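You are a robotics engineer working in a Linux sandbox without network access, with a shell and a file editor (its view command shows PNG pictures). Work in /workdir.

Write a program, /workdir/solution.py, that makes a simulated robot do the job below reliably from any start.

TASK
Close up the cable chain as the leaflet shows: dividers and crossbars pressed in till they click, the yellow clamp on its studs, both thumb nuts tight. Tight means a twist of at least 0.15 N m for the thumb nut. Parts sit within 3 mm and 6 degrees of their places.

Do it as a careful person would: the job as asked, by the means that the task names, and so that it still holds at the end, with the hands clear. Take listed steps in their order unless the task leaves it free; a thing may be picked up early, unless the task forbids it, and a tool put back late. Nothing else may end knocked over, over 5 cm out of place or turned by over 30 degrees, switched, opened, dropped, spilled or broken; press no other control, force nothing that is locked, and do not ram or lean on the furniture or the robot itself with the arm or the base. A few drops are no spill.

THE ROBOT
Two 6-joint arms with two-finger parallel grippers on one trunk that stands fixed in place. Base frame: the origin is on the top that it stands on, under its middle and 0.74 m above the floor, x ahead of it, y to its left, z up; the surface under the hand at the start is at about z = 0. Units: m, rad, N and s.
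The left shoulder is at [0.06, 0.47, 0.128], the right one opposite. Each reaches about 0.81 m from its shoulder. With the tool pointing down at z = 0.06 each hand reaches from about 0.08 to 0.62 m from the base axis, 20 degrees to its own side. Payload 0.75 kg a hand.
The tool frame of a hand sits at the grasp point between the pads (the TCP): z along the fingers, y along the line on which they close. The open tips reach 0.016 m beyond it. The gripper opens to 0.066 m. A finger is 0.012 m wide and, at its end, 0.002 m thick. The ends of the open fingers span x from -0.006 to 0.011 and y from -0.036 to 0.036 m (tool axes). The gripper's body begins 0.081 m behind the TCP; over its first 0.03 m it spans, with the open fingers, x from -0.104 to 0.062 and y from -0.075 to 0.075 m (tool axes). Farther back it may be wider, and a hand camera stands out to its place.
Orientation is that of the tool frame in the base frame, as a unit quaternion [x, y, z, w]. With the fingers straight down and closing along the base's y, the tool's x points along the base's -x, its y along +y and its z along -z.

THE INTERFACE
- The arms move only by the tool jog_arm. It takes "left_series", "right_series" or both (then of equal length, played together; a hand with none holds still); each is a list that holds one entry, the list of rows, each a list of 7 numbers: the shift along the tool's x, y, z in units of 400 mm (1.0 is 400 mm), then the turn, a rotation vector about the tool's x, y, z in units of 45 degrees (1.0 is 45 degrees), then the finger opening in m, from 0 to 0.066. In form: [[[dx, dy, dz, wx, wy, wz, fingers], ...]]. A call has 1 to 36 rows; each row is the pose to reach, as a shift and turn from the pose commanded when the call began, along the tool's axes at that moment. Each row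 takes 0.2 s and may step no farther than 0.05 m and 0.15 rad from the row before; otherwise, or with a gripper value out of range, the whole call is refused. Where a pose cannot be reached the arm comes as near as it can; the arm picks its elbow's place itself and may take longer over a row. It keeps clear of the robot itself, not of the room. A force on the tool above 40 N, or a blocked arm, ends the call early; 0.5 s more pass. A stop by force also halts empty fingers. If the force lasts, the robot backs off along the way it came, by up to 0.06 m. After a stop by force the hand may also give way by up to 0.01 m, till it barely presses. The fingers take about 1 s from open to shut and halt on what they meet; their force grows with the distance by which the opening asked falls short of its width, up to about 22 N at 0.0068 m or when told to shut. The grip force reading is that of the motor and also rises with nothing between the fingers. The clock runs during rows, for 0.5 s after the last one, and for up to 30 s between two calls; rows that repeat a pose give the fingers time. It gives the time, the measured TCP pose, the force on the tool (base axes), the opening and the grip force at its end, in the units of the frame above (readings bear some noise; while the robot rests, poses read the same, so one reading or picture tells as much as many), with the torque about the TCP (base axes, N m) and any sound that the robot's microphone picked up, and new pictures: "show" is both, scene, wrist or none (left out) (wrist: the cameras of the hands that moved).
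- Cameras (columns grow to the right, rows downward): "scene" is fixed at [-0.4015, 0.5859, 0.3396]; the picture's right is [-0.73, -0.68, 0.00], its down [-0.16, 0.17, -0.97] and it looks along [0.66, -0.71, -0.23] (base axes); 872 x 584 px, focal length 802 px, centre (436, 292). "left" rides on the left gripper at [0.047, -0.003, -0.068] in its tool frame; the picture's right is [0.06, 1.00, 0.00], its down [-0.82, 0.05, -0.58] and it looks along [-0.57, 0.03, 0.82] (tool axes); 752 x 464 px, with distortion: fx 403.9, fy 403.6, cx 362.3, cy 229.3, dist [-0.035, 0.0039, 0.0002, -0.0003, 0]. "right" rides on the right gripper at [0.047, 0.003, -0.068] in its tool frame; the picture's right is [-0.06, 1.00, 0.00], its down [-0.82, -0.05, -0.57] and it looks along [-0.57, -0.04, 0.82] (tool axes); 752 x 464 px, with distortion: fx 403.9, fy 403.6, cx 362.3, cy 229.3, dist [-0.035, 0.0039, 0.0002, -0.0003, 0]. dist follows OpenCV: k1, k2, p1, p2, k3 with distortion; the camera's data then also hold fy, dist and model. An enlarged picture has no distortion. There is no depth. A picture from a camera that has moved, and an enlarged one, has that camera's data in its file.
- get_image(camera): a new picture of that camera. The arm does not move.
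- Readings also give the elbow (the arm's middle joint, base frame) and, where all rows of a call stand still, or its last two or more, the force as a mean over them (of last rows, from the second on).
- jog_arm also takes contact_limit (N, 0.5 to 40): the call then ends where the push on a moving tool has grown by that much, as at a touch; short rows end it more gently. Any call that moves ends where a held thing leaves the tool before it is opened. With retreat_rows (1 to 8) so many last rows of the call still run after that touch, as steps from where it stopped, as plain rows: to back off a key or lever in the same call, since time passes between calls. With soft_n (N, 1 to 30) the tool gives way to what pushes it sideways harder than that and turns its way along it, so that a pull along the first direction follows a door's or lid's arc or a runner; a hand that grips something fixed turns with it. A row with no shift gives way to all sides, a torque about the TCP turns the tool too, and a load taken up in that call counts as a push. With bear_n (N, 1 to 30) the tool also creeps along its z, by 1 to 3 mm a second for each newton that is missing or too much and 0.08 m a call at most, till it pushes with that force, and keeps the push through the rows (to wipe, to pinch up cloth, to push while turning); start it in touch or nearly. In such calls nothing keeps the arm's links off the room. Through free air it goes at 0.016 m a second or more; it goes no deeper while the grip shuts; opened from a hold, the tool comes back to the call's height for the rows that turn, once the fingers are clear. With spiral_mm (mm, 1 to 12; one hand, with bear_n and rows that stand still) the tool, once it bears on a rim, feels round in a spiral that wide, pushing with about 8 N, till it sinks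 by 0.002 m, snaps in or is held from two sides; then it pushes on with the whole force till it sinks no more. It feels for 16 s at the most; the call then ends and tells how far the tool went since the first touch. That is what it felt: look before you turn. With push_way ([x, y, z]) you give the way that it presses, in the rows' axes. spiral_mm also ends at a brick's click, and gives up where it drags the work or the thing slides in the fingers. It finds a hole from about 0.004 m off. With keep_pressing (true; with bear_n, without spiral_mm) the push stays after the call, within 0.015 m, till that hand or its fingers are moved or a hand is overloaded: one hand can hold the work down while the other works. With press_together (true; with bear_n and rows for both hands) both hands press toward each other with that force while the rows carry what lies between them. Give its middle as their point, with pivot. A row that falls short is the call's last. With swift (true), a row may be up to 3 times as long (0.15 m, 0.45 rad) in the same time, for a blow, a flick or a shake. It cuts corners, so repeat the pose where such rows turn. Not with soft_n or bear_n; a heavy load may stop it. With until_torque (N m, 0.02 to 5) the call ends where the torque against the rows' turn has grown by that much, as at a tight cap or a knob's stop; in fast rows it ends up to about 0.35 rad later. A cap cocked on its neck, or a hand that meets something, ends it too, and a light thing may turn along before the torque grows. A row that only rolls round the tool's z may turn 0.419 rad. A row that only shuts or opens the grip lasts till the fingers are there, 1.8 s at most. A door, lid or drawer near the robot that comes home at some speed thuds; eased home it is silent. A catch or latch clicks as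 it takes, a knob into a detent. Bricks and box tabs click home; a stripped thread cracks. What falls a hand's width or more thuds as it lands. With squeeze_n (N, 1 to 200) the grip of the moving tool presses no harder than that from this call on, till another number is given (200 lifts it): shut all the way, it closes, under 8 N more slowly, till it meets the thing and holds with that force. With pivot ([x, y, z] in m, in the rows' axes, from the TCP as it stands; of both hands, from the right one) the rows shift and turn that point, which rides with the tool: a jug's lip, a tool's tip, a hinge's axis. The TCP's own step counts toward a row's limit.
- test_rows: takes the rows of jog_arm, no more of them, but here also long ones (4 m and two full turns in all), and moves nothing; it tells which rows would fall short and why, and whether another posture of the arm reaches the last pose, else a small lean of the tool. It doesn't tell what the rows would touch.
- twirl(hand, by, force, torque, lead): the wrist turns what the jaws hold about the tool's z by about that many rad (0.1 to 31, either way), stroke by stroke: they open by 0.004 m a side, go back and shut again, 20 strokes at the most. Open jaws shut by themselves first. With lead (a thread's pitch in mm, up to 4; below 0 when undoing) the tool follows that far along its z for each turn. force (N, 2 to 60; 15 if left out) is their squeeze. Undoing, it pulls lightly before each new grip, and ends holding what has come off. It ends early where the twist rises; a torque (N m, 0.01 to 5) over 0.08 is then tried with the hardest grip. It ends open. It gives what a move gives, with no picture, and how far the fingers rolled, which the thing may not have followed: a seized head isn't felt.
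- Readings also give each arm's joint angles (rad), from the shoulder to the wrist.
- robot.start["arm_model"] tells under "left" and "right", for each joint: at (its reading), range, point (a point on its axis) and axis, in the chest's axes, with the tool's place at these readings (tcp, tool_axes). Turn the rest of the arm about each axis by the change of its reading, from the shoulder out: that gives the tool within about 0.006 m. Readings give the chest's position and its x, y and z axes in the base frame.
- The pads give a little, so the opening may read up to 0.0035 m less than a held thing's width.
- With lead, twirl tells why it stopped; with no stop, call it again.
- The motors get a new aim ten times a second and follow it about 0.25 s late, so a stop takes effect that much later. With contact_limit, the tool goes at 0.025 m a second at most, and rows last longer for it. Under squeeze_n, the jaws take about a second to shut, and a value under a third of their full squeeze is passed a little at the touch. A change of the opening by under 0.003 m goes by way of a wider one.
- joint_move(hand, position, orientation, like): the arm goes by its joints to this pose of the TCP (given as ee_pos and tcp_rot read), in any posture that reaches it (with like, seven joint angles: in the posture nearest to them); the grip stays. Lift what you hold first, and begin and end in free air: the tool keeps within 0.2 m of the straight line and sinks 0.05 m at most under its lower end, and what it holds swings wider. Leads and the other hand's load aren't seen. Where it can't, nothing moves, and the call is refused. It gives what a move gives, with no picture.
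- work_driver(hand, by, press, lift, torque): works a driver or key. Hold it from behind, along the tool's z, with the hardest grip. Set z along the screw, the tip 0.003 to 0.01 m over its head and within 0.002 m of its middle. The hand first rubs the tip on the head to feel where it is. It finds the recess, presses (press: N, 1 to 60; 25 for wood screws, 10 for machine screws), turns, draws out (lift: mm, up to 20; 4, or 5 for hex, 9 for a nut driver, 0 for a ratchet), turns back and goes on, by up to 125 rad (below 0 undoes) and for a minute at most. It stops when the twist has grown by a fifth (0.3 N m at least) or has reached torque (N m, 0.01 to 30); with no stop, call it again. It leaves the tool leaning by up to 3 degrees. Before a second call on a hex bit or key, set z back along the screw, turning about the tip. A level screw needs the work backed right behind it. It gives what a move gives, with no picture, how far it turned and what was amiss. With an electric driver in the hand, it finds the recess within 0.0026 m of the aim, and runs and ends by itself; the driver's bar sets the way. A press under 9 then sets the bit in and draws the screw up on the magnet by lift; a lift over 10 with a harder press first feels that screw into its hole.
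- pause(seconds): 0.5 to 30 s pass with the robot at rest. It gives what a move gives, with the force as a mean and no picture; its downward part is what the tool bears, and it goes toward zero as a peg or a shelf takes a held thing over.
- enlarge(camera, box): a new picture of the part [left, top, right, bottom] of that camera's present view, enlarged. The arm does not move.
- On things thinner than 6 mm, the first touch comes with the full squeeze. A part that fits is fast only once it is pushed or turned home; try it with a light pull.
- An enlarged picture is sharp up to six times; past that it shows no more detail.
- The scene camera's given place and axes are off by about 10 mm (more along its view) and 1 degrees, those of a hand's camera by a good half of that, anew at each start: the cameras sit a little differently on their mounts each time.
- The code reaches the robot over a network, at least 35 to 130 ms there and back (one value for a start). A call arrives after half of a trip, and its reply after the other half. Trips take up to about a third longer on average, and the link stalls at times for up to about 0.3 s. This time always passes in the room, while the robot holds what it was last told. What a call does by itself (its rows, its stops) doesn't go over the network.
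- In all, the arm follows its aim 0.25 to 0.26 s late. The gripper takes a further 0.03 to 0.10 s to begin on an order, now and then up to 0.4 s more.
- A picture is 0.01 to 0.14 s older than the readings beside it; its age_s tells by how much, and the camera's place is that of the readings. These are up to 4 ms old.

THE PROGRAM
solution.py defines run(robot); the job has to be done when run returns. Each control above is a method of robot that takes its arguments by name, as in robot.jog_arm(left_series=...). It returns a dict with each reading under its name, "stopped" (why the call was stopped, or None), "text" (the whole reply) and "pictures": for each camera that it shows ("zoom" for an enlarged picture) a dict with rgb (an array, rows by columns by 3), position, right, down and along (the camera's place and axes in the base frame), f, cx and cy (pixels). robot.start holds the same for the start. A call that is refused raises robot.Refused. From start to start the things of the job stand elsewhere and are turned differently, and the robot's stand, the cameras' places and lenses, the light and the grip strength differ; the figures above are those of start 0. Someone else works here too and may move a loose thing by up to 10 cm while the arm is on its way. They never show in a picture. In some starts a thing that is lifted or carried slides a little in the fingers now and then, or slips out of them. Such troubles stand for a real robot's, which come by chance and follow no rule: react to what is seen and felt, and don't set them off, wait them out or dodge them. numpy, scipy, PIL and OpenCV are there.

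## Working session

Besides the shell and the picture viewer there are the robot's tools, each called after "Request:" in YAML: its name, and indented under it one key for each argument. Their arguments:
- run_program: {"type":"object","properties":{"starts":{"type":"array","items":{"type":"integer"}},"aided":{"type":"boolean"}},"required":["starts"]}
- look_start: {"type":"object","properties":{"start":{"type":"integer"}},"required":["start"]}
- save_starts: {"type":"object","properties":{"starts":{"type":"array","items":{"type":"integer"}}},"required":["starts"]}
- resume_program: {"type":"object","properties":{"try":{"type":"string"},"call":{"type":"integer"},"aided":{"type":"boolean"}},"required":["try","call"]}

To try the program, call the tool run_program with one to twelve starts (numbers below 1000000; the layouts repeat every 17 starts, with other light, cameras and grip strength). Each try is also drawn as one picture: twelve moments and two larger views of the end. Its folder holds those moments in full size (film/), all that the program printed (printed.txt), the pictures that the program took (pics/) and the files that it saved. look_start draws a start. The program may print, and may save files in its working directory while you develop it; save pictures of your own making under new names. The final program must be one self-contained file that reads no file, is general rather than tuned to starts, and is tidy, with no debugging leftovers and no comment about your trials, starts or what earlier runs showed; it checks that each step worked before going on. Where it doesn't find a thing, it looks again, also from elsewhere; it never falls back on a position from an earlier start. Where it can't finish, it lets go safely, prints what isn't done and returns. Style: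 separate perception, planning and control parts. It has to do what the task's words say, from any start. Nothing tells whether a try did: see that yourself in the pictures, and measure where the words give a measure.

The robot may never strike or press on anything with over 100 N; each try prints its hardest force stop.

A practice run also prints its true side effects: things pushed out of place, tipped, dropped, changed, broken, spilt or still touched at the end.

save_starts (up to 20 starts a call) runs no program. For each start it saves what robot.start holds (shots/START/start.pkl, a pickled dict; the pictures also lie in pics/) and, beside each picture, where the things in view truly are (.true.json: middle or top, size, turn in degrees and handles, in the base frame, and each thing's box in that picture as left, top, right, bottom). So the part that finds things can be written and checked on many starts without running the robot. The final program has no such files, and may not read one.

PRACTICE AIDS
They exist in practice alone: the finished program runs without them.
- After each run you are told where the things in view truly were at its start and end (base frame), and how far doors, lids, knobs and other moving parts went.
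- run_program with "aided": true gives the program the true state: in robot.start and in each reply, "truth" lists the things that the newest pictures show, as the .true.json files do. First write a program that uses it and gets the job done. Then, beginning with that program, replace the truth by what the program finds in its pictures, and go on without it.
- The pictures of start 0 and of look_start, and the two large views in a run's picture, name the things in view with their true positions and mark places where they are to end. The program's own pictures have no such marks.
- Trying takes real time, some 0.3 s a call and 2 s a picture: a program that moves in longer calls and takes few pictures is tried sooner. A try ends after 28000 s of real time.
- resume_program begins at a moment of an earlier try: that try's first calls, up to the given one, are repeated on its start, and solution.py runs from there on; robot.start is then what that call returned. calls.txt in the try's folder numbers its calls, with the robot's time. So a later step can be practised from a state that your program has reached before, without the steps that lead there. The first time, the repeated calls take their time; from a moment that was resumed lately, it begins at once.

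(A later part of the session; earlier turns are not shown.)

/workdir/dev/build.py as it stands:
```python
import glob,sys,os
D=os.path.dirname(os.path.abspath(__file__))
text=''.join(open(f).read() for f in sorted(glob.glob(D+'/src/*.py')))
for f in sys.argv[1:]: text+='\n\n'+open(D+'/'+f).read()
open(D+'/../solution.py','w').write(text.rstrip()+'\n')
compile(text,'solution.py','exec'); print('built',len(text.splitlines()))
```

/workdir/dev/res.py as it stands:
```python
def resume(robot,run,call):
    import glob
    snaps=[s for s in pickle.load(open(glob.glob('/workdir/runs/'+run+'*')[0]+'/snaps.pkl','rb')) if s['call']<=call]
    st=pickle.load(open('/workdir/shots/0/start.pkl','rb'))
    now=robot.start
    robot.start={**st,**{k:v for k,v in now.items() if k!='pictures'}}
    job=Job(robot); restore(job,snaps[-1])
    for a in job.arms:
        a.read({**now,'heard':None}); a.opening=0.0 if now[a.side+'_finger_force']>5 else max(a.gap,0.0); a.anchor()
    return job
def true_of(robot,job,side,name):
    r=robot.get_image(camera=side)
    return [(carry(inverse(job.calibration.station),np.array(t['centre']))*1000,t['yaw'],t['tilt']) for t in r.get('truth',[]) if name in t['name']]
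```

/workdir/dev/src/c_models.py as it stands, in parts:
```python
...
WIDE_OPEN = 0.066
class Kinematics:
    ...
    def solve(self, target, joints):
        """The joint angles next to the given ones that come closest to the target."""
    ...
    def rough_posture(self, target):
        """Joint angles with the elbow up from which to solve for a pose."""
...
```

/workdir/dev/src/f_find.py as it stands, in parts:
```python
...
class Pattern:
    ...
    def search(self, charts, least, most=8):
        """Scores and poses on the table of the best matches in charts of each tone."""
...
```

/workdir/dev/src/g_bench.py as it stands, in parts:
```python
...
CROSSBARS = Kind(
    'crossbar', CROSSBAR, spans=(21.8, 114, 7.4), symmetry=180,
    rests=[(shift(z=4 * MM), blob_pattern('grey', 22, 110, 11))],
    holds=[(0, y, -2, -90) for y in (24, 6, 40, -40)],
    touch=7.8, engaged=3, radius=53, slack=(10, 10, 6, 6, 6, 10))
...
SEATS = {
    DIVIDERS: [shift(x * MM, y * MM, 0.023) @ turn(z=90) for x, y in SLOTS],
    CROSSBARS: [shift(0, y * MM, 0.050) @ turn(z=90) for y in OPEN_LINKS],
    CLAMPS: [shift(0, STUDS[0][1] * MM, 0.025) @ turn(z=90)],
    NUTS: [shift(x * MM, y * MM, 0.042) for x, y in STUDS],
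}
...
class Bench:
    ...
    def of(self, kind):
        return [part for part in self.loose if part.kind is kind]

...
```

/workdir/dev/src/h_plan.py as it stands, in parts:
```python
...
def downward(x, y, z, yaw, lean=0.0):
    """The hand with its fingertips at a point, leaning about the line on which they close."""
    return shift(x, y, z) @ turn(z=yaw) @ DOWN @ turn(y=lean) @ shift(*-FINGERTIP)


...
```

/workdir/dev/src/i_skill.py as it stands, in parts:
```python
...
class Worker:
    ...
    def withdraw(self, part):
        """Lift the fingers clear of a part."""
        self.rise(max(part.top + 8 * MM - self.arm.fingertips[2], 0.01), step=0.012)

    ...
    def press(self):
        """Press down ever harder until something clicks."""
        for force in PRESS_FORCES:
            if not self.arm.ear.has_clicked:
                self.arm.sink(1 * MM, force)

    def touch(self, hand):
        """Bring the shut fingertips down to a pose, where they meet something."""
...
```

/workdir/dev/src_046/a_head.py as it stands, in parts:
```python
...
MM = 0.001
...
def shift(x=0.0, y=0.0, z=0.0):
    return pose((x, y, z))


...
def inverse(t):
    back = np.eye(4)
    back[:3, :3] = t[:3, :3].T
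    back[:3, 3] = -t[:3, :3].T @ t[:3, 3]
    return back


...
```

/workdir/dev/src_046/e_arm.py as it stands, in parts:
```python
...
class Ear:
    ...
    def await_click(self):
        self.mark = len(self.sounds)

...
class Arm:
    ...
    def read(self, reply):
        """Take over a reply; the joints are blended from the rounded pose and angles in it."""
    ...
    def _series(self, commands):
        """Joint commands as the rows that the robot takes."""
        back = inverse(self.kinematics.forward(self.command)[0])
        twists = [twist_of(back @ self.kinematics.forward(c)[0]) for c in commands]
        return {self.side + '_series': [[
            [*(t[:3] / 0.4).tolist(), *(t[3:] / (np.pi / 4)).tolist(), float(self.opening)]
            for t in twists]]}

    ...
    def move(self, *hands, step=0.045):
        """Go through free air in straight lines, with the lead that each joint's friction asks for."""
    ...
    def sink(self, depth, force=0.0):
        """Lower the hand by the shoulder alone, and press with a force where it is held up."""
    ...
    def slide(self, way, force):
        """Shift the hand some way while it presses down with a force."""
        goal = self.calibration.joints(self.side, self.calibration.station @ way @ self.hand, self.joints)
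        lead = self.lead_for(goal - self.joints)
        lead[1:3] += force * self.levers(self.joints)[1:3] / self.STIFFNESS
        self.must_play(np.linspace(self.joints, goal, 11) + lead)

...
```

View /tmp/m.png

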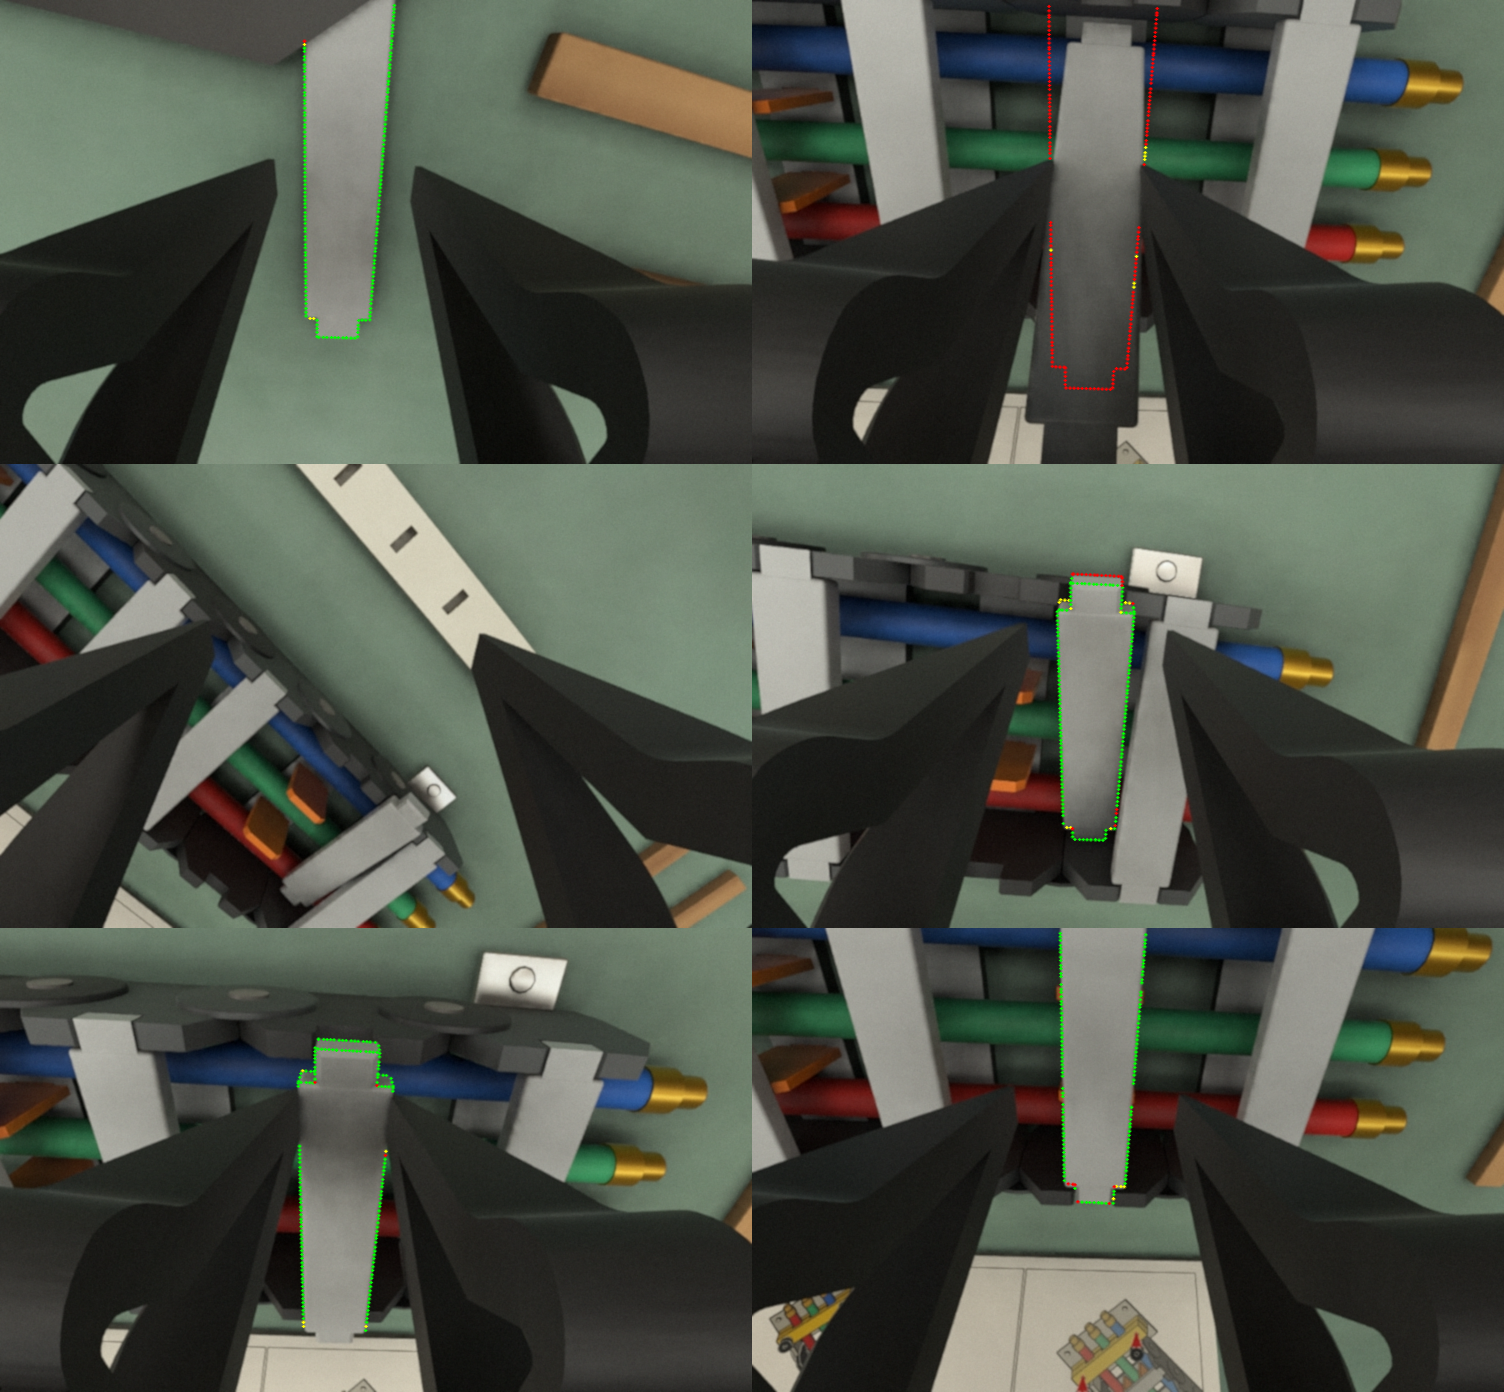

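```bash
cd /workdir/dev; cat > x2.py <<'E'
def go(robot):
    job=resume(robot,'049_start225',414); arm=job.arms[0]; w=job.workers[arm]
    r=robot.get_image(camera='left')
    for t in r['truth']:
        if 'cross' in t['name']: print(t)
    a=arm; S=inverse(job.calibration.station)
    # self-collision map: radial sweeps
    sh=np.array([60,470.])
    a.move(shift(z=.05)@a.hand); a.move(S@downward(.3,.4,.12,0))
    for z in (10,40,70,100):
      for lean in (0,-15,15):
        out=[]
        for yaw in range(0,360,45):
            b=-30; u=np.array([np.cos(np.radians(b)),np.sin(np.radians(b))])
            rs=np.arange(230,115,-4.)
            js=[a.kinematics.solve(h:=downward(*(sh+u*r)*MM,z*MM,b+yaw,lean),a.kinematics.rough_posture(h)) for r in rs]
            rows=list(np.linspace(a.command,js[0],7)[1:])+js
            t=robot.test_rows(**a._series(rows))['text']
            m=re.search(r'\(row (\d+): ([^;]*)',t)
            k=int(m.group(1))-7 if m else None
            out.append('-' if m is None else '%s%d/%.2f'%('' if 'body' in m.group(2) else m.group(2)[:7]+' ',rs[max(k,0)],js[max(k,0)][2]))
        print(z,lean,out)
    print(t)
E
python3 build.py spy.py res.py x2.py
```

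```text
built 2453
```

Request:
resume_program:
  try: "049_start225"
  call: 414
  aided: true

```text
start 225: the program ran to its end; ended at 586 s after 101 calls; force stops 0; side effects: none; picture: runs/050_start225/film.png
truly, at the start (base frame, m): hose clamp middle [0.427, -0.059, 0.009], turned 0.0 degrees; hose divider middle [0.205, 0.135, 0.026], turned 0.0 degrees; hose divider middle [0.205, 0.091, 0.026], turned 0.0 degrees; hose divider middle [0.205, 0.047, 0.026], turned 0.0 degrees; hose divider middle [0.205, 0.003, 0.026], turned 0.0 degrees; hose divider middle [0.205, -0.041, 0.026], turned 0.0 degrees; hose divider middle [0.205, -0.085, 0.026], turned 0.0 degrees; crossbar middle [0.126, 0.343, 0.004], turned 11.0 degrees; crossbar middle [0.259, 0.356, 0.012], turned 0.0 degrees; crossbar middle [0.306, 0.356, 0.012], turned -2.0 degrees; crossbar middle [0.352, 0.358, 0.012], turned -1.0 degrees; crossbar middle [0.476, 0.34, 0.004], turned -10.0 degrees; thumb nut middle [0.118, -0.039, 0.008], turned -16.0 degrees; cable chain leaflet middle [0.591, -0.024, 0.133], turned -90.0 degrees
truly, at the end (base frame, m): hose divider middle [0.372, 0.115, 0.023], turned -90.0 degrees; hose divider middle [0.338, 0.115, 0.023], turned 90.0 degrees; hose divider middle [0.372, -0.005, 0.023], turned 90.0 degrees; hose divider middle [0.338, -0.005, 0.023], turned -90.0 degrees; hose divider middle [0.372, -0.125, 0.023], turned 90.0 degrees; crossbar middle [0.354, 0.115, 0.05], turned -90.0 degrees; crossbar middle [0.355, 0.055, 0.05], turned -90.0 degrees; crossbar middle [0.355, -0.125, 0.05], turned -90.0 degrees; crossbar middle [0.355, -0.005, 0.05], turned 90.0 degrees; thumb nut middle [0.292, -0.293, 0.008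], turned -153.0 degrees; thumb nut middle [0.118, -0.039, 0.008], turned -16.0 degrees
{'name': 'crossbar', 'centre': [0.354, 0.115, 0.05], 'size': [0.022, 0.114, 0.008], 'yaw': -90.0, 'tilt': 180, 'foot_top_z': [0.046, 0.054]}
{'name': 'crossbar', 'centre': [0.355, 0.055, 0.05], 'size': [0.022, 0.114, 0.008], 'yaw': -90.0, 'tilt': 0, 'foot_top_z': [0.046, 0.054]}
{'name': 'crossbar', 'centre': [0.355, -0.125, 0.05], 'size': [0.022, 0.114, 0.008], 'yaw': -90.0, 'tilt': 0, 'foot_top_z': [0.046, 0.054]}
{'name': 'crossbar', 'centre': [0.355, -0.065, 0.05], 'size': [0.022, 0.114, 0.008], 'yaw': 90.0, 'tilt': 0, 'foot_top_z': [0.046, 0.054]}
{'name': 'crossbar', 'centre': [0.355, -0.005, 0.05], 'size': [0.022, 0.114, 0.008], 'yaw': 90.0, 'tilt': 0, 'foot_top_z': [0.046, 0.054]}
10 0 ['134/2.78', '162/2.70', '158/2.71', '166/2.70', 'joint 6 230/2.50', '166/2.70', '162/2.70', '162/2.70']
10 -15 ['186/2.80', '174/2.78', '158/2.70', '150/2.62', 'joint 6 230/2.31', '146/2.64', '158/2.70', '174/2.78']
10 15 ['118/2.67', '142/2.64', '158/2.70', '178/2.77', 'joint 6 226/2.70', '178/2.77', '162/2.69', '146/2.62']
40 0 ['126/2.73', '150/2.67', '154/2.66', '154/2.67', 'joint 6 230/2.45', '154/2.67', '154/2.67', '150/2.67']
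40 -15 ['138/2.85', '162/2.74', '154/2.65', '146/2.58', 'joint 6 230/2.27', '142/2.59', '154/2.65', '162/2.74']
40 15 ['118/2.62', '138/2.60', '154/2.65', '170/2.73', 'joint 6 230/2.63', '166/2.74', '154/2.65', '138/2.60']
70 0 ['118/2.67', '134/2.64', '138/2.63', '138/2.64', 'joint 6 230/2.39', '138/2.64', '138/2.63', '138/2.63']
70 -15 ['122/2.78', '142/2.71', '142/2.62', '134/2.55', 'joint 6 230/2.22', '134/2.55', '138/2.63', '142/2.71']
70 15 ['118/2.55', '134/2.54', '138/2.62', '142/2.72', 'joint 6 230/2.57', '142/2.72', '142/2.61', '134/2.54']
100 0 ['-', '-', '-', '-', 'joint 6 230/2.32', '-', '-', '-']
100 -15 ['-', '-', '-', '-', 'joint 6 230/2.16', '-', '-', '-']
100 15 ['-', '-', '-', '-', 'joint 6 230/2.49', '-', '-', '-']
every row is in reach
calls 101 pics 1 cpu 6
```

```bash
cd /workdir/dev; cat > x2.py <<'E'
def go(robot):
    job=resume(robot,'049_start225',414); arm=job.arms[0]; w=job.workers[arm]; job.busy=w
    def tr():
        r=robot.get_image(camera='left'); return [(t['centre'],t['tilt']) for t in r['truth'] if 'cross' in t['name']][:1]
    seat=SEATS[CROSSBARS][4]; bar=job.bench.of(CROSSBARS)[0]; bar.placed=seat
    arm.opening=WIDE_OPEN
    arm.move(downward(-.03,.06,.085,180,0)); robot.get_image(camera='left')
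    z=robot.enlarge(camera='left',box=[180,0,580,300])
    arm.move(downward(-.085,.06,.085,0,25)); robot.get_image(camera='left')
    arm.move(downward(.0,.03,.09,-90,-25)); robot.get_image(camera='left')
    job.ear.await_click()
    for d in (1.5,1.0,1.0):
        hand=downward(0,.09,.054,0,0)
        w.touch(hand); arm.sink(MM,3); arm.slide(shift(x=d*MM),5); w.press(); w.withdraw(bar); print(d,job.ear.has_clicked,tr())
E
python3 build.py spy.py res.py x2.py
```

```text
built 2444
```

Request:
resume_program:
  try: "049_start225"
  call: 414
  aided: true

```text
start 225: the program ran to its end; ended at 636 s after 50 calls; force stops 0; side effects: none; picture: runs/051_start225/film.png
truly, at the start (base frame, m): hose clamp middle [0.427, -0.059, 0.009], turned 0.0 degrees; hose divider middle [0.205, 0.135, 0.026], turned 0.0 degrees; hose divider middle [0.205, 0.091, 0.026], turned 0.0 degrees; hose divider middle [0.205, 0.047, 0.026], turned 0.0 degrees; hose divider middle [0.205, 0.003, 0.026], turned 0.0 degrees; hose divider middle [0.205, -0.041, 0.026], turned 0.0 degrees; hose divider middle [0.205, -0.085, 0.026], turned 0.0 degrees; crossbar middle [0.126, 0.343, 0.004], turned 11.0 degrees; crossbar middle [0.259, 0.356, 0.012], turned 0.0 degrees; crossbar middle [0.306, 0.356, 0.012], turned -2.0 degrees; crossbar middle [0.352, 0.358, 0.012], turned -1.0 degrees; crossbar middle [0.476, 0.34, 0.004], turned -10.0 degrees; thumb nut middle [0.118, -0.039, 0.008], turned -16.0 degrees; cable chain leaflet middle [0.591, -0.024, 0.133], turned -90.0 degrees
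truly, at the end (base frame, m): hose divider middle [0.372, 0.115, 0.023], turned -90.0 degrees; hose divider middle [0.338, 0.115, 0.023], turned 90.0 degrees; hose divider middle [0.372, -0.005, 0.023], turned 90.0 degrees; hose divider middle [0.338, -0.005, 0.023], turned -90.0 degrees; hose divider middle [0.372, -0.125, 0.023], turned 90.0 degrees; crossbar middle [0.354, 0.115, 0.05], turned -90.0 degrees; crossbar middle [0.355, 0.055, 0.05], turned -90.0 degrees; crossbar middle [0.355, -0.125, 0.05], turned -90.0 degrees; crossbar middle [0.355, -0.005, 0.05], turned 90.0 degrees; thumb nut middle [0.292, -0.293, 0.008], turned -153.0 degrees; thumb nut middle [0.118, -0.039, 0.008], turned -16.0 degrees; cable chain leaflet middle [0.591, -0.024, 0.133], turned -90.0 degrees
1.5 False [([0.354, 0.115, 0.05], 180)]
1.0 False [([0.354, 0.115, 0.05], 180)]
1.0 False [([0.354, 0.115, 0.05], 180)]
calls 50 pics 7 cpu 1
```

```bash
cd /workdir/dev; ls ../runs/051_start225/pics | grep png; python3 - <<'E'
import cv2,glob,numpy as np
fs=sorted(glob.glob('/workdir/runs/051_start225/pics/*.png'))
fs=[f for f in fs if '/000' not in f]
ims=[cv2.resize(cv2.imread(f),(752,464)) for f in fs[:4]]
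cv2.imwrite('/tmp/m.png',np.vstack([np.hstack(ims[i:i+2]) for i in (0,2)]))
E
```

```text
456_left.png
460_left.png
461_zoom.png
463_left.png
465_left.png
480_left.png
494_left.png
508_left.png
```

View /tmp/m.png

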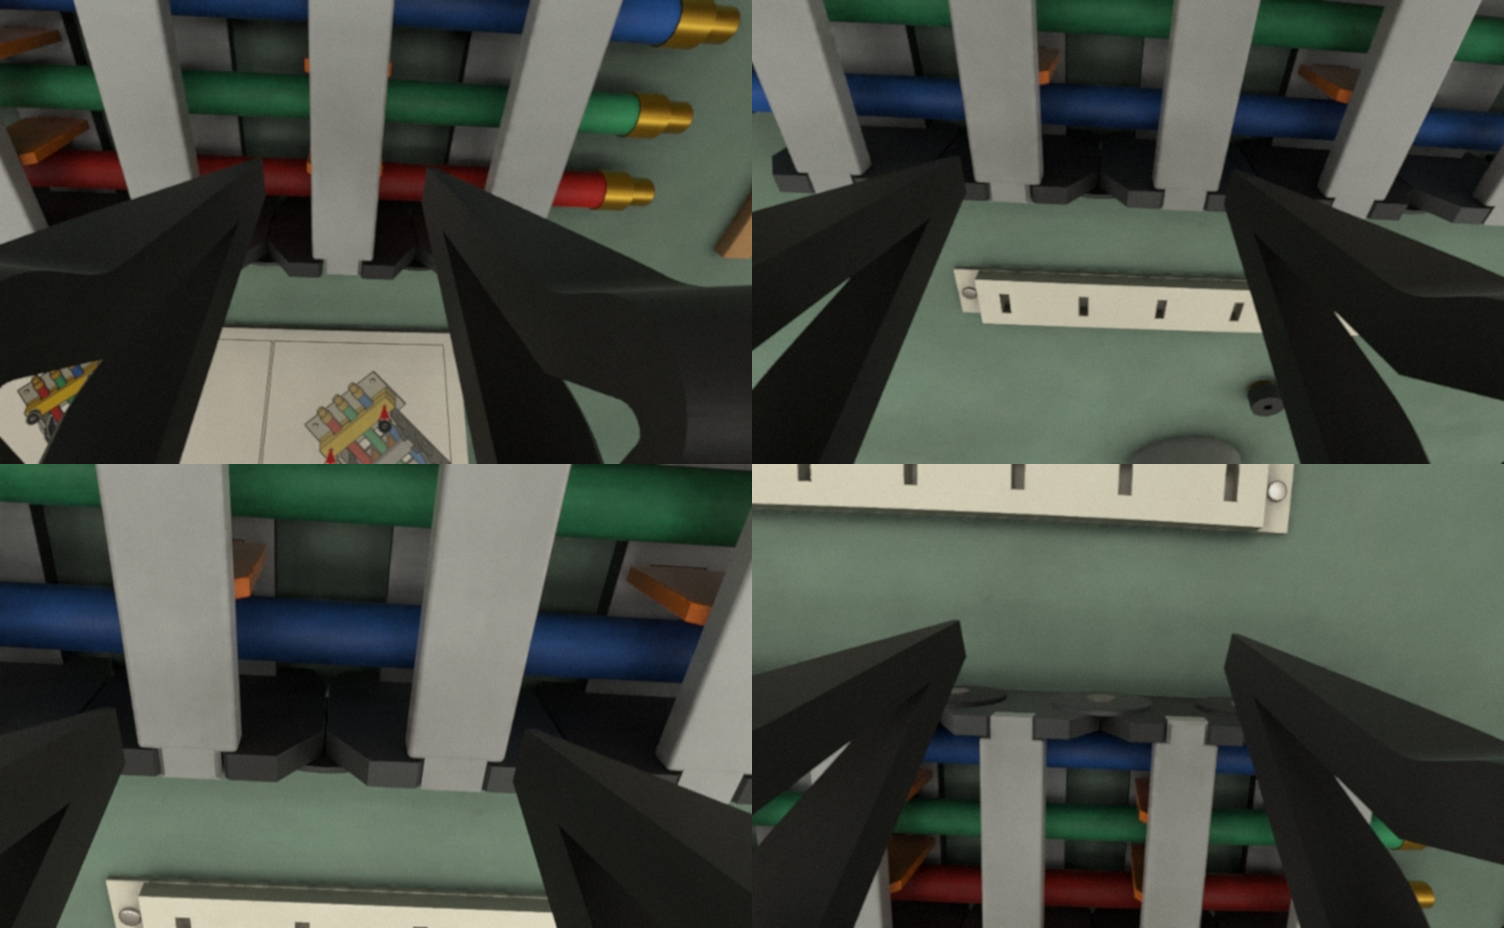

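```bash
cd /workdir/dev; cat > t51.py <<'E'
import glob,re,sys,numpy as np
n=0; rows=[]
for d in sorted(sum([glob.glob('/workdir/runs/%s*/trace.txt'%a) for a in sys.argv[1:]],[])):
    L=open(d).read().split('\n'); held=False; kind=''; ap=''; ev=[]; tips=''
    def flush():
        global ev
        if ev and kind=='cro': print(d.split('/')[-2][:3],d.split('start')[-1].split('/')[0],ap,tips,gap,*ev[:2])
        ev=[]
    for l in L:
        l=re.sub(' +',' ',l).replace('[ ','[')
        if '=====' in l: flush(); kind=l.split('===== ')[1][:3]; held=False
        if 'approach' in l and 'cost' in l: flush(); ap=re.sub(r'\] approach|cost |margin|final|part|p\d+','',l); tips=''
        if 'sink' in l and 'tips' in l and not held: tips=l[l.index('tips'):]
        if 'picked' in l: held=True; n+=kind=='cro'; gap=l[l.index('gap'):]
        if re.search('release|RECOVER',l): held=False
        if 'left the tool' in l and '!' in l or 'slipped out' in l: ev.append('OUT@%s %s'%(l.split(' ')[0][1:],re.search('row \d+|$',l).group(0)))
        if 'cannot see' in l: ev.append('UNSEEN')
        m=re.search(r'fit .* change \[(.*)\]',l)
        if held and m:
            v=np.array(m.group(1).split(),float)
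            if np.abs(v[:3]).max()>3.5 or np.abs(v[3:5]).max()>7: ev.append('@%s%s'%(l.split(' ')[0][1:],v.round().astype(int)))
print(n,'picks')
E
python3 -W ignore t51.py 033 034 035 036 037 038 039 046 049
```

```text
035 154 [299 431s  left 5.0  6  False  [-216.1 311.9 4.2] yaw -76>-90 lean 0 tips [-147.7 11.5 13.2] F [1.1 -2.4 14.8] gap 20.9 [-1.5 0. 0.4 0. -0.1 0. ] @309[  0   0   2 -17  -1   0]
035 155 [230 335s  right 3.0  6  True  [-151. 44.6 13.7] yaw 90>180 lean 0 tips [0.4 -89.2 53.5] F [-2.1 -3.1 7.5] gap 20.8 [-0.8 0. -2. 0. -0.2 0. ] @240[ 0 -2 -8  2  0  0]
035 155 [284 410s  right 0.4  6  True  [-150.5 34.5 23.2] yaw 90>0 lean 0 tips [-0.8 -149.2 53.3] F [-3.5 -3.5 11. ] gap 20.8 [-1.7 0. -4.1 0. -0.3 0. ] @294[  0 -10  -8  -2   0   0]
035 158 [197 309s  left 0.4  6  True  [-188. 238.5 5.3] yaw -63>0 lean 0  gap 0.0 [-0.9 0. 0.2 0. -0.2 0. ] OUT@206 row 1
035 158 [232 356s  left 3.2  6  True  [-187.3 239.3 3.8] yaw -63>0 lean -20  gap 20.9 [0.2 -0. 1.5 -0. -0.3 0. ] OUT@241 row 9
035 169 [242 338s  left 1.5  6  True  [-233.9 243.9 2. ] yaw -66>180 lean 0 tips [4.6 -90.4 49.1] F [-5.7 12.7 8. ] gap 21.0 [0.5 0. 2. 0. 0.3 0. ] @252[  0   2   2 -16   0   1]
037 186 [207 304s  left 0.6  6  True  [-4.1 333.6 9. ] yaw 89>180 lean 0  gap 0.0 [0.2 0. 1. 0. -0.1 0. ] OUT@216 row 1
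037 186 [303 414s  left 1.8  6  True  [-233.9 243.6 4.7] yaw -66>180 lean 10  gap 21.1 [0.8 0. 1.5 0. 0. 0. ] @313[  0  -6   2 -17   0   0] @315[  1   5  14 -24   1   2]
038 190 [343 461s  left 1.0  6  True  [-230.8 296.1 1.9] yaw 54>0 lean 0 tips [-243.8 275.5 0.9] F [-2.4 4.1 1.2] gap 21.1 [0. 0. -1. 0. 0.4 0. ] @356[0 5 0 0 0 0]
039 204 [164 254s  left 3.9  6  False  [-95.3 255.8 8. ] yaw -93>0 lean 0  gap 21.1 [-0.6 0. 1.4 0. -0. 0. ] OUT@173 row 7
039 208 [160 240s  left 4.0  6  False  [-49. 331.6 12.3] yaw -92>0 lean 0  gap 20.8 [-0.4 0. 1.6 0. 0.1 0. ] OUT@169 row 7
039 208 [352 471s  left 2.8  6  True  [-230. 319.2 2.1] yaw -79>0 lean 10 tips [-2. 89.1 54.1] F [3.7 -4.2 8.4] gap 20.8 [1.2 0. 1.1 0. 0. 0. ] @362[ -1   1  10 -20   0   3] @364[  0   5   0 -12   0   0]
046 214 [368 526s  left 3.3  6  True  [-240.4 322.8 0. ] yaw -102>0 lean 0 tips [1. 90.7 54.4] F [-1.9 2.2 4. ] gap 21.0 [0.7 0. 0.8 0. -0.3 0. ] @381[ 0  4  0  0 -1  0]
049 222 [318 469s  left 2.2  6  True  [-215.4 310.4 2.7] yaw -76>0 lean 0 tips [-217.2 316.2 2.1] F [-2.2 1.9 3.7] gap 20.9 [-0.5 0. 0.4 0. -0.5 0. ] @329[  1  -1  -2 -22   0   1] @331[ -1   0   6 -21   0  -3]
049 225 [297 425s  left 2.9  6  True  [-228.9 315.1 2.4] yaw -79>0 lean 10 tips [-231.8 321.9 2.2] F [-1.5 8.4 10.9] gap 20.8 [-0.3 0. 0.8 0. -1. 0. ] UNSEEN OUT@309 row 7
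224 picks
```

```bash
cd /workdir/dev; ls; wc -l src/*.py; cat src/g_bench.py
```

```text
_e.py
ap.sh
ba.py
ba0.pkl
ba1.pkl
base.py
bp.py
build.py
cov.py
d1.py
e1.py
e10.py
e11.py
e12.py
e13.py
e2.py
e3.py
e4.py
e5.py
e6.py
e7.py
e8.py
e9.py
ed.py
ev.py
fing.py
geo.py
kin0.py
lags.py
lay.py
lg.py
lib.py
m1.py
montage.py
plot.py
res.py
rp.py
s1.py
sl.py
spy.py
src
src_035
src_038
src_039
src_046
src_old
sv.py
t1.py
t10.py
t11.py
t12.py
t13.py
t14.py
t15.py
t16.py
t17.py
t18.py
t19.py
t2.py
t20.py
t21.py
t22.py
t23.py
t24.py
t25.py
t26.py
t27.py
t3.py
t30.py
t31.py
t32.py
t33.py
t34.py
t35.py
t36.py
t37.py
t4.py
t40.py
t41.py
t42.py
t43.py
t44.py
t45.py
t46.py
t47.py
t48.py
t5.py
t50.py
t51.py
t6.py
t7.py
t8.py
t9.py
tc.sh
x1.py
x2.py
    89 src/a_head.py
   108 src/b_solid.py
   140 src/c_models.py
   264 src/d_vision.py
    97 src/e_calibration.py
   227 src/f_find.py
   299 src/g_bench.py
   315 src/h_plan.py
   259 src/i_arm.py
   253 src/i_skill.py
   268 src/j_job.py
  2319 total


# ======================================================================================
# Perception: what lies where on the bench
# ======================================================================================

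class Kind:
    """A kind of loose part. Sizes are given in mm, angles in degrees.

    spans     how wide it is between the fingers along each of its axes
    symmetry  a turn about its z after which it looks the same
    rests     the ways in which it lies, each its pose over a level surface and its pattern, if any
    holds     places for the fingertips in its frame with the hand's heading, the best one first
    tilted    more holds, each with a lean of the hand, for a part that has fallen over
    touch     the height over its seat at which it first touches; at `engaged` it has gone in
    radius    how far from its middle it has to fit
    slack     how far from where it was last seen it is looked for
    """

    def __init__(self, name, model, spans, symmetry, rests, holds, touch, engaged, radius, slack,
                 tilted=()):
        self.name, self.model, self.symmetry = name, model, symmetry
        self.rests, self.holds, self.tilted = rests, holds, tilted
        (self.tone,) = rests[0][1].tones
        self.spans, self.radius = np.multiply(spans, MM), radius * MM
        self.touch, self.engaged = touch * MM, engaged * MM
        self.slack = np.r_[np.multiply(slack[:3], MM), np.radians(slack[3:])]

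    def width(self, grip):
        """How wide the part is between the fingers when it has this pose in the hand."""
        return self.spans[np.argmax(np.abs(grip[1, :3]))]

    def alike(self, a, b, distance, angle):
        """Whether two poses of such a part differ by less than a distance and an angle."""
        between = inverse(a) @ b
        yaw = wrap(heading(between), self.symmetry) * (self.symmetry > 90)
        return np.linalg.norm(between[:3, 3]) < distance and np.hypot(yaw, tilt(between)) < angle


DIVIDERS = Kind(
    'divider', DIVIDER, spans=(26, 4, 44), symmetry=180,
    rests=[*((shift(0, s * 2 * MM, 2 * MM) @ turn(x=s * 90), blob_pattern('orange', 26, 40, 4))
             for s in (1, -1)),
           *((shift(z=13 * MM) @ turn(x=s * 90) @ turn(z=90), None) for s in (1, -1))],
    holds=[(0, 0, 2, 0)],
    tilted=[(0, 1.7, 8, 90, 52), (0, 1, 8, 90, 35), (0, 0, 8, 90, 70), (0, -1.3, 3, 90, 90),
            *((s * 3, 0, z, 0, s * lean)
              for z, lean in ((7, 50), (3, 90), (-4, 130)) for s in (1, -1))],
    touch=7, engaged=4, radius=7, slack=(2, 3, 1.2, 3, 3, 5))
CROSSBARS = Kind(
    'crossbar', CROSSBAR, spans=(21.8, 114, 7.4), symmetry=180,
    rests=[(shift(z=4 * MM), blob_pattern('grey', 22, 110, 11))],
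    holds=[(0, y, -2, -90) for y in (24, 6, 40, -40)],
    touch=7.8, engaged=3, radius=53, slack=(10, 10, 6, 6, 6, 10))
CLAMPS = Kind(
    'clamp', CLAMP, spans=(24, 144, 18), symmetry=180,
    rests=[(shift(z=9 * MM), blob_pattern('yellow', 24, 144, 15))],
    holds=[(0, y, -3, 90) for y in (-28, -8, -44)],
    touch=32, engaged=28.5, radius=58, slack=(10, 10, 3, 2, 2, 10))
NUTS = Kind(
    'thumb nut', NUT, spans=(23.3, 23.3, 16), symmetry=15,
    rests=[(shift(z=8 * MM), blob_pattern('dark', 23, 23, 12)),
           *((shift(0, s * 2.5 * MM, 12 * MM) @ turn(x=s * 90), blob_pattern('dark', 23, 14, 16))
             for s in (1, -1)),
           (shift(z=8 * MM) @ turn(x=180), blob_pattern('yellow', 17, 17, 15))],
    holds=[(-2.5, 0, z, 0) for z in (-2, 2)],
    tilted=[(-3, 0, 0, 0, 48), (-4, 0, 2.5, 0, 90), (1.6, 0, 4.2, 0, -138), (0, 0, 6, 0, 180)],
    touch=14, engaged=10.5, radius=3, slack=(10, 10, 3, 3, 3, 30))

FALLEN_SLACK = np.r_[[7 * MM] * 3, np.radians([10] * 3)]
CLICKING = (DIVIDERS, CROSSBARS)
MOST_LIFTS = 3

# Where the parts belong, in the order of the leaflet's steps.
SEATS = {
    DIVIDERS: [shift(x * MM, y * MM, 0.023) @ turn(z=90) for x, y in SLOTS],
    CROSSBARS: [shift(0, y * MM, 0.050) @ turn(z=90) for y in OPEN_LINKS],
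    CLAMPS: [shift(0, STUDS[0][1] * MM, 0.025) @ turn(z=90)],
    NUTS: [shift(x * MM, y * MM, 0.042) for x, y in STUDS],
}
RACK_SEATS = [shift(RACK_X * MM, y * MM, 0.026) for y in RACK_PLACES]
LEVELS = (0.0, 0.011, 0.024, 0.054)    # table, rack, hoses and chain walls
STRAYS = [np.eye(4), shift(x=0.006), shift(x=-0.006), shift(y=0.006), shift(y=-0.006),
          shift(z=0.008)]


class Part:
    """A part with its pose, and the hand's poses at which it could not be taken.

    A part is `stuck` if it sits in the mouth of a seat but pressing has not brought it home.
    """

    def __init__(self, kind, placed):
        self.kind, self.placed = kind, placed
        self.failed_holds, self.stuck = [], False

    @property
    def top(self):
        return carry(self.placed, self.kind.model.corners)[:, 2].max()

    @property
    def slack(self):
        return self.kind.slack if tilt(self.placed) < 30 else FALLEN_SLACK


class Bench:
    """What is known about the things on the bench, in the station's frame."""

    def __init__(self, calibration):
        self.calibration = calibration
        self.loose, self.fitted = [], []
        self.leaflet = None
        self.last_lost, self.unsought = {}, set()
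        self.failed_lifts = []

    def of(self, kind):
        return [part for part in self.loose if part.kind is kind]

    def movable(self, kind):
        """The loose parts of a kind, but for one that has stayed behind at lift after lift."""
        return [part for part in self.of(kind) if MOST_LIFTS > sum(
            np.linalg.norm(place - part.placed[:3, 3]) < 4 * MM for place in self.failed_lifts)]

    def known(self, without=()):
        """All known things as pairs of model and pose."""
        things = [(STATION, np.eye(4)), (ROBOT, inverse(self.calibration.station))]
        things += [(LEAFLET, self.leaflet)] if self.leaflet is not None else []
        return things + [(part.kind.model, part.placed) for part in self.loose + self.fitted
                         if part not in without]

    def missing(self, kind):
        return len(SEATS[kind]) - sum(part.kind is kind for part in self.loose + self.fitted)

    def lose(self, part, place):
        """Note that a part has gone missing about a place."""
        if part in self.loose:
            self.loose.remove(part)
        self.last_lost[part.kind] = place
        self.unsought.add(part.kind)

    def within_reach(self, point):
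        point = carry(self.calibration.station, point)
        return any(np.linalg.norm(point - arm.points[1]) < 0.7
                   for arm in self.calibration.kinematics.values())

    def _fit_station(self, view, others, reaches, start=None, slack=(0.05,) * 3 + (0.15,) * 3):
        others = self.known()[1:] + others
        return view.fit(STATION, np.eye(4), slack, others, start, reaches=reaches)

    def _learn(self, view, fit):
        trusted = fit.support > 0.55 and fit.count > 120
        if trusted:
            self.calibration.learn(view.eye.arm.side, view.joints,
                                   inverse(view.hand) @ fit.placed, 4 * fit.doubt)
        return trusted

    def sight(self, view, others=()):
        """Improve the calibration with a view of the station. Tells whether it was recognised."""
        doubt = self.calibration.sighting_doubt(view.eye.arm.side, view.joints)
        return any(self._learn(view, self._fit_station(view, list(others), reaches, slack=slack))
                   for reaches, slack in (((12, 5, 3), doubt), ((30, 14, 6, 3), 4 * doubt)))

    def find_station(self, views):
        """Find the station in the views of one hand that is not calibrated yet."""
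        matches = [(score, placed, view) for view in views for score, placed
                   in STATION_PATTERN.search(Tones(view, []).charts(STATION_PATTERN), 0.12, 1)]
        matches.sort(key=lambda match: -match[0])
        fits = [(self._fit_station(view, [], (24, 12, 6, 3), placed @ shift(y=slip * MM)), view)
                for _, placed, view in matches[:2] for slip in (0, -PITCH, PITCH)]
        if not fits:
            return False
        fit, best = max(fits, key=lambda pair: pair[0].merit)
        if not self.calibration.last_joints:
            level = shift(*fit.placed[:2, 3]) @ turn(z=heading(fit.placed))
            self.calibration.first_guess, fit.placed = level, inverse(level) @ fit.placed
        if not self._learn(best, fit):
            return False
        for _, _, view in matches:
            if view is not best:
                self.sight(view)
        return True

    def find_leaflet(self, views):
        """The leaflet stands behind the chain, where the bare table is seen to end."""
        charts = np.array([Tones(view, self.known()).chart('table', 0) for view in views])
        bare = np.where(charts.max(0) > 0.5, 1, charts.min(0))
        bare[(CHART[..., 0] < 0.065) | (CHART[..., 0] > 0.25)] = 0
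        for _, placed in LEAFLET_PATTERN.search({'table': bare}, 0.3, 1):
            self.leaflet = placed

    def fit(self, view, part, starts=(np.eye(4),), reaches=(10, 5, 3), slack=None, least=0.5):
        """The best fit of a part about where it is thought to be, or None if it is not there.

        `starts` are changes of its pose to begin from, tried until one fits well.
        """
        fits = []
        for start in starts:
            fits.append(view.fit(part.kind.model, part.placed @ start,
                                 part.slack if slack is None else slack, self.known([part]),
                                 reaches=reaches, spacing=2.5))
            if fits[-1].support > 0.78 and fits[-1].count > 40:
                break
        return max((fit for fit in fits if fit.support > least and fit.count > 15), default=None,
                   key=lambda fit: fit.support + 0.06 * (fit is fits[0]))

    def find_again(self, view, part, reaches):
        """Bring a part's pose up to date. If it is not there any more, look for it in the view."""
        fit = self.fit(view, part, STRAYS, reaches)
        if fit is None:
            self.lose(part, part.placed[:3, 3])
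            self.discover([view], part.kind, anyhow=True)
            raise Mishap(f'a {part.kind.name} is not where it was')
        part.placed = fit.placed

    def _sighted(self, kind, placed, views):
        """The surest fit of such a part among some views, with its view, or None."""
        fits = [(fit, view) for view in views if (fit := self.fit(view, Part(kind, placed)))]
        return min(fits, key=lambda pair: np.trace(pair[0].doubt[:3, :3]) / pair[0].support ** 4,
                   default=None)

    def _is_new(self, kind, placed, view):
        """Whether a sighting is neither a fitted part nor in line with a known loose one."""
        place = placed[:3, 3]
        line = unit(place - inverse(view.ground)[:3, 3])
        offsets = [np.cross(part.placed[:3, 3] - place, line) for part in self.of(kind)]
        offsets += [part.placed[:3, 3] - place for part in self.fitted if part.kind is kind]
        return all(np.linalg.norm(offset) > 0.016 for offset in offsets)

    def find_dividers(self, views):
        """Add the dividers that stand in the rack or in the chain."""
        lost = DIVIDERS in self.last_lost
        for placed in RACK_SEATS + SEATS[DIVIDERS] * lost:
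            fit, _ = self._sighted(DIVIDERS, placed, views) or (None, None)
            if fit and fit.support > 0.75 * lost:
                seen = fit.placed
                if all(apart(part.placed, seen)[0] > 0.016 for part in self.loose + self.fitted):
                    upright = DIVIDERS.alike(seen, placed, 4 * MM, 8)
                    self.loose.append(Part(DIVIDERS, placed if upright else seen))

    def _sightings(self, views, tones, kind, rest, pattern, level):
        """Fits, with their views, where a pattern suggests a part lying in a way and at a level."""
        (tone,) = pattern.tones
        charts = np.array([each.chart(tone, pattern.height + level) for each in tones])
        for _, placed in pattern.search({tone: np.clip(charts.sum(0), -1, 1)}, 0.55):
            near = np.linalg.norm(CHART - placed[:2, 3], axis=-1) < kind.radius + 0.01
            shown = np.maximum(charts[:, near], 0).sum(1)
            clearest = [views[k] for k in np.argsort(-shown)[:3] if shown[k] > 0]
            if self.within_reach(placed[:3, 3]):
                if sighting := self._sighted(kind, shift(z=level) @ placed @ rest, clearest):
                    yield sighting

    def _room(self, model, placed):
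        """How far a thing at this pose would be from the table and from all that is known."""
        points = carry(placed, model.surface)
        return min(clearance(points, self.known(), 0.02), points[:, 2].min())

    def _drawn_out(self, model, placed, eye):
        """A pose moved toward the eye until the thing no longer reaches into what is known."""
        nearer = unit(eye - placed[:3, 3])
        for _ in range(4):
            placed = shift(*nearer * max(0.0, -self._room(model, placed) - MM)) @ placed
        return placed

    def _tumbled(self, view, tones, kind):
        """Fits, with their view, of parts that lie in any way behind patches of their tone."""
        camera = inverse(view.ground)
        for rays in tones.blobs(kind.tone):
            guesses, fits = [], []
            for placed in poses_filling(rays, kind.model):
                if not any(kind.alike(placed, other, NEVER, 22) for other in guesses):
                    guesses.append(placed)
                if len(guesses) == 36:
                    break
            for placed in camera @ guesses:
                part = Part(kind, self._drawn_out(kind.model, placed, camera[:3, 3]))
                fit = self.fit(view, part, reaches=(14, 7, 3), slack=FALLEN_SLACK, least=0.7)
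                if fit and fit.merit > 25 and abs(self._room(kind.model, fit.placed)) < 3.5 * MM:
                    fits.append(fit)
            if fits:
                yield max(fits, key=lambda fit: fit.merit), view

    def discover(self, views, kind, anyhow=False):
        """Add the new parts of a kind that the views show standing on the table or in the rack.

        With `anyhow` they may also have fallen over or lie on top of other things.
        """
        if kind is DIVIDERS:
            self.find_dividers(views[-1::-3])
        tones = [Tones(view, self.known()) for view in views]
        sightings = [sighting for rest, pattern in kind.rests
                     if pattern and (anyhow or tilt(rest) < 1)
                     for level in (LEVELS if anyhow else LEVELS[:1])
                     for sighting in self._sightings(views, tones, kind, rest, pattern, level)]
        if anyhow and not any(fit.support > 0.8 for fit, _ in sightings):
            sightings += self._tumbled(views[-1], tones[-1], kind)
        for fit, view in sorted(sightings, key=lambda sighting: -sighting[0].support):
            credible = fit.support > 0.68 or tilt(fit.placed) < 30
            if credible and self._is_new(kind, fit.placed, view):
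                self.loose.append(Part(kind, fit.placed))
```

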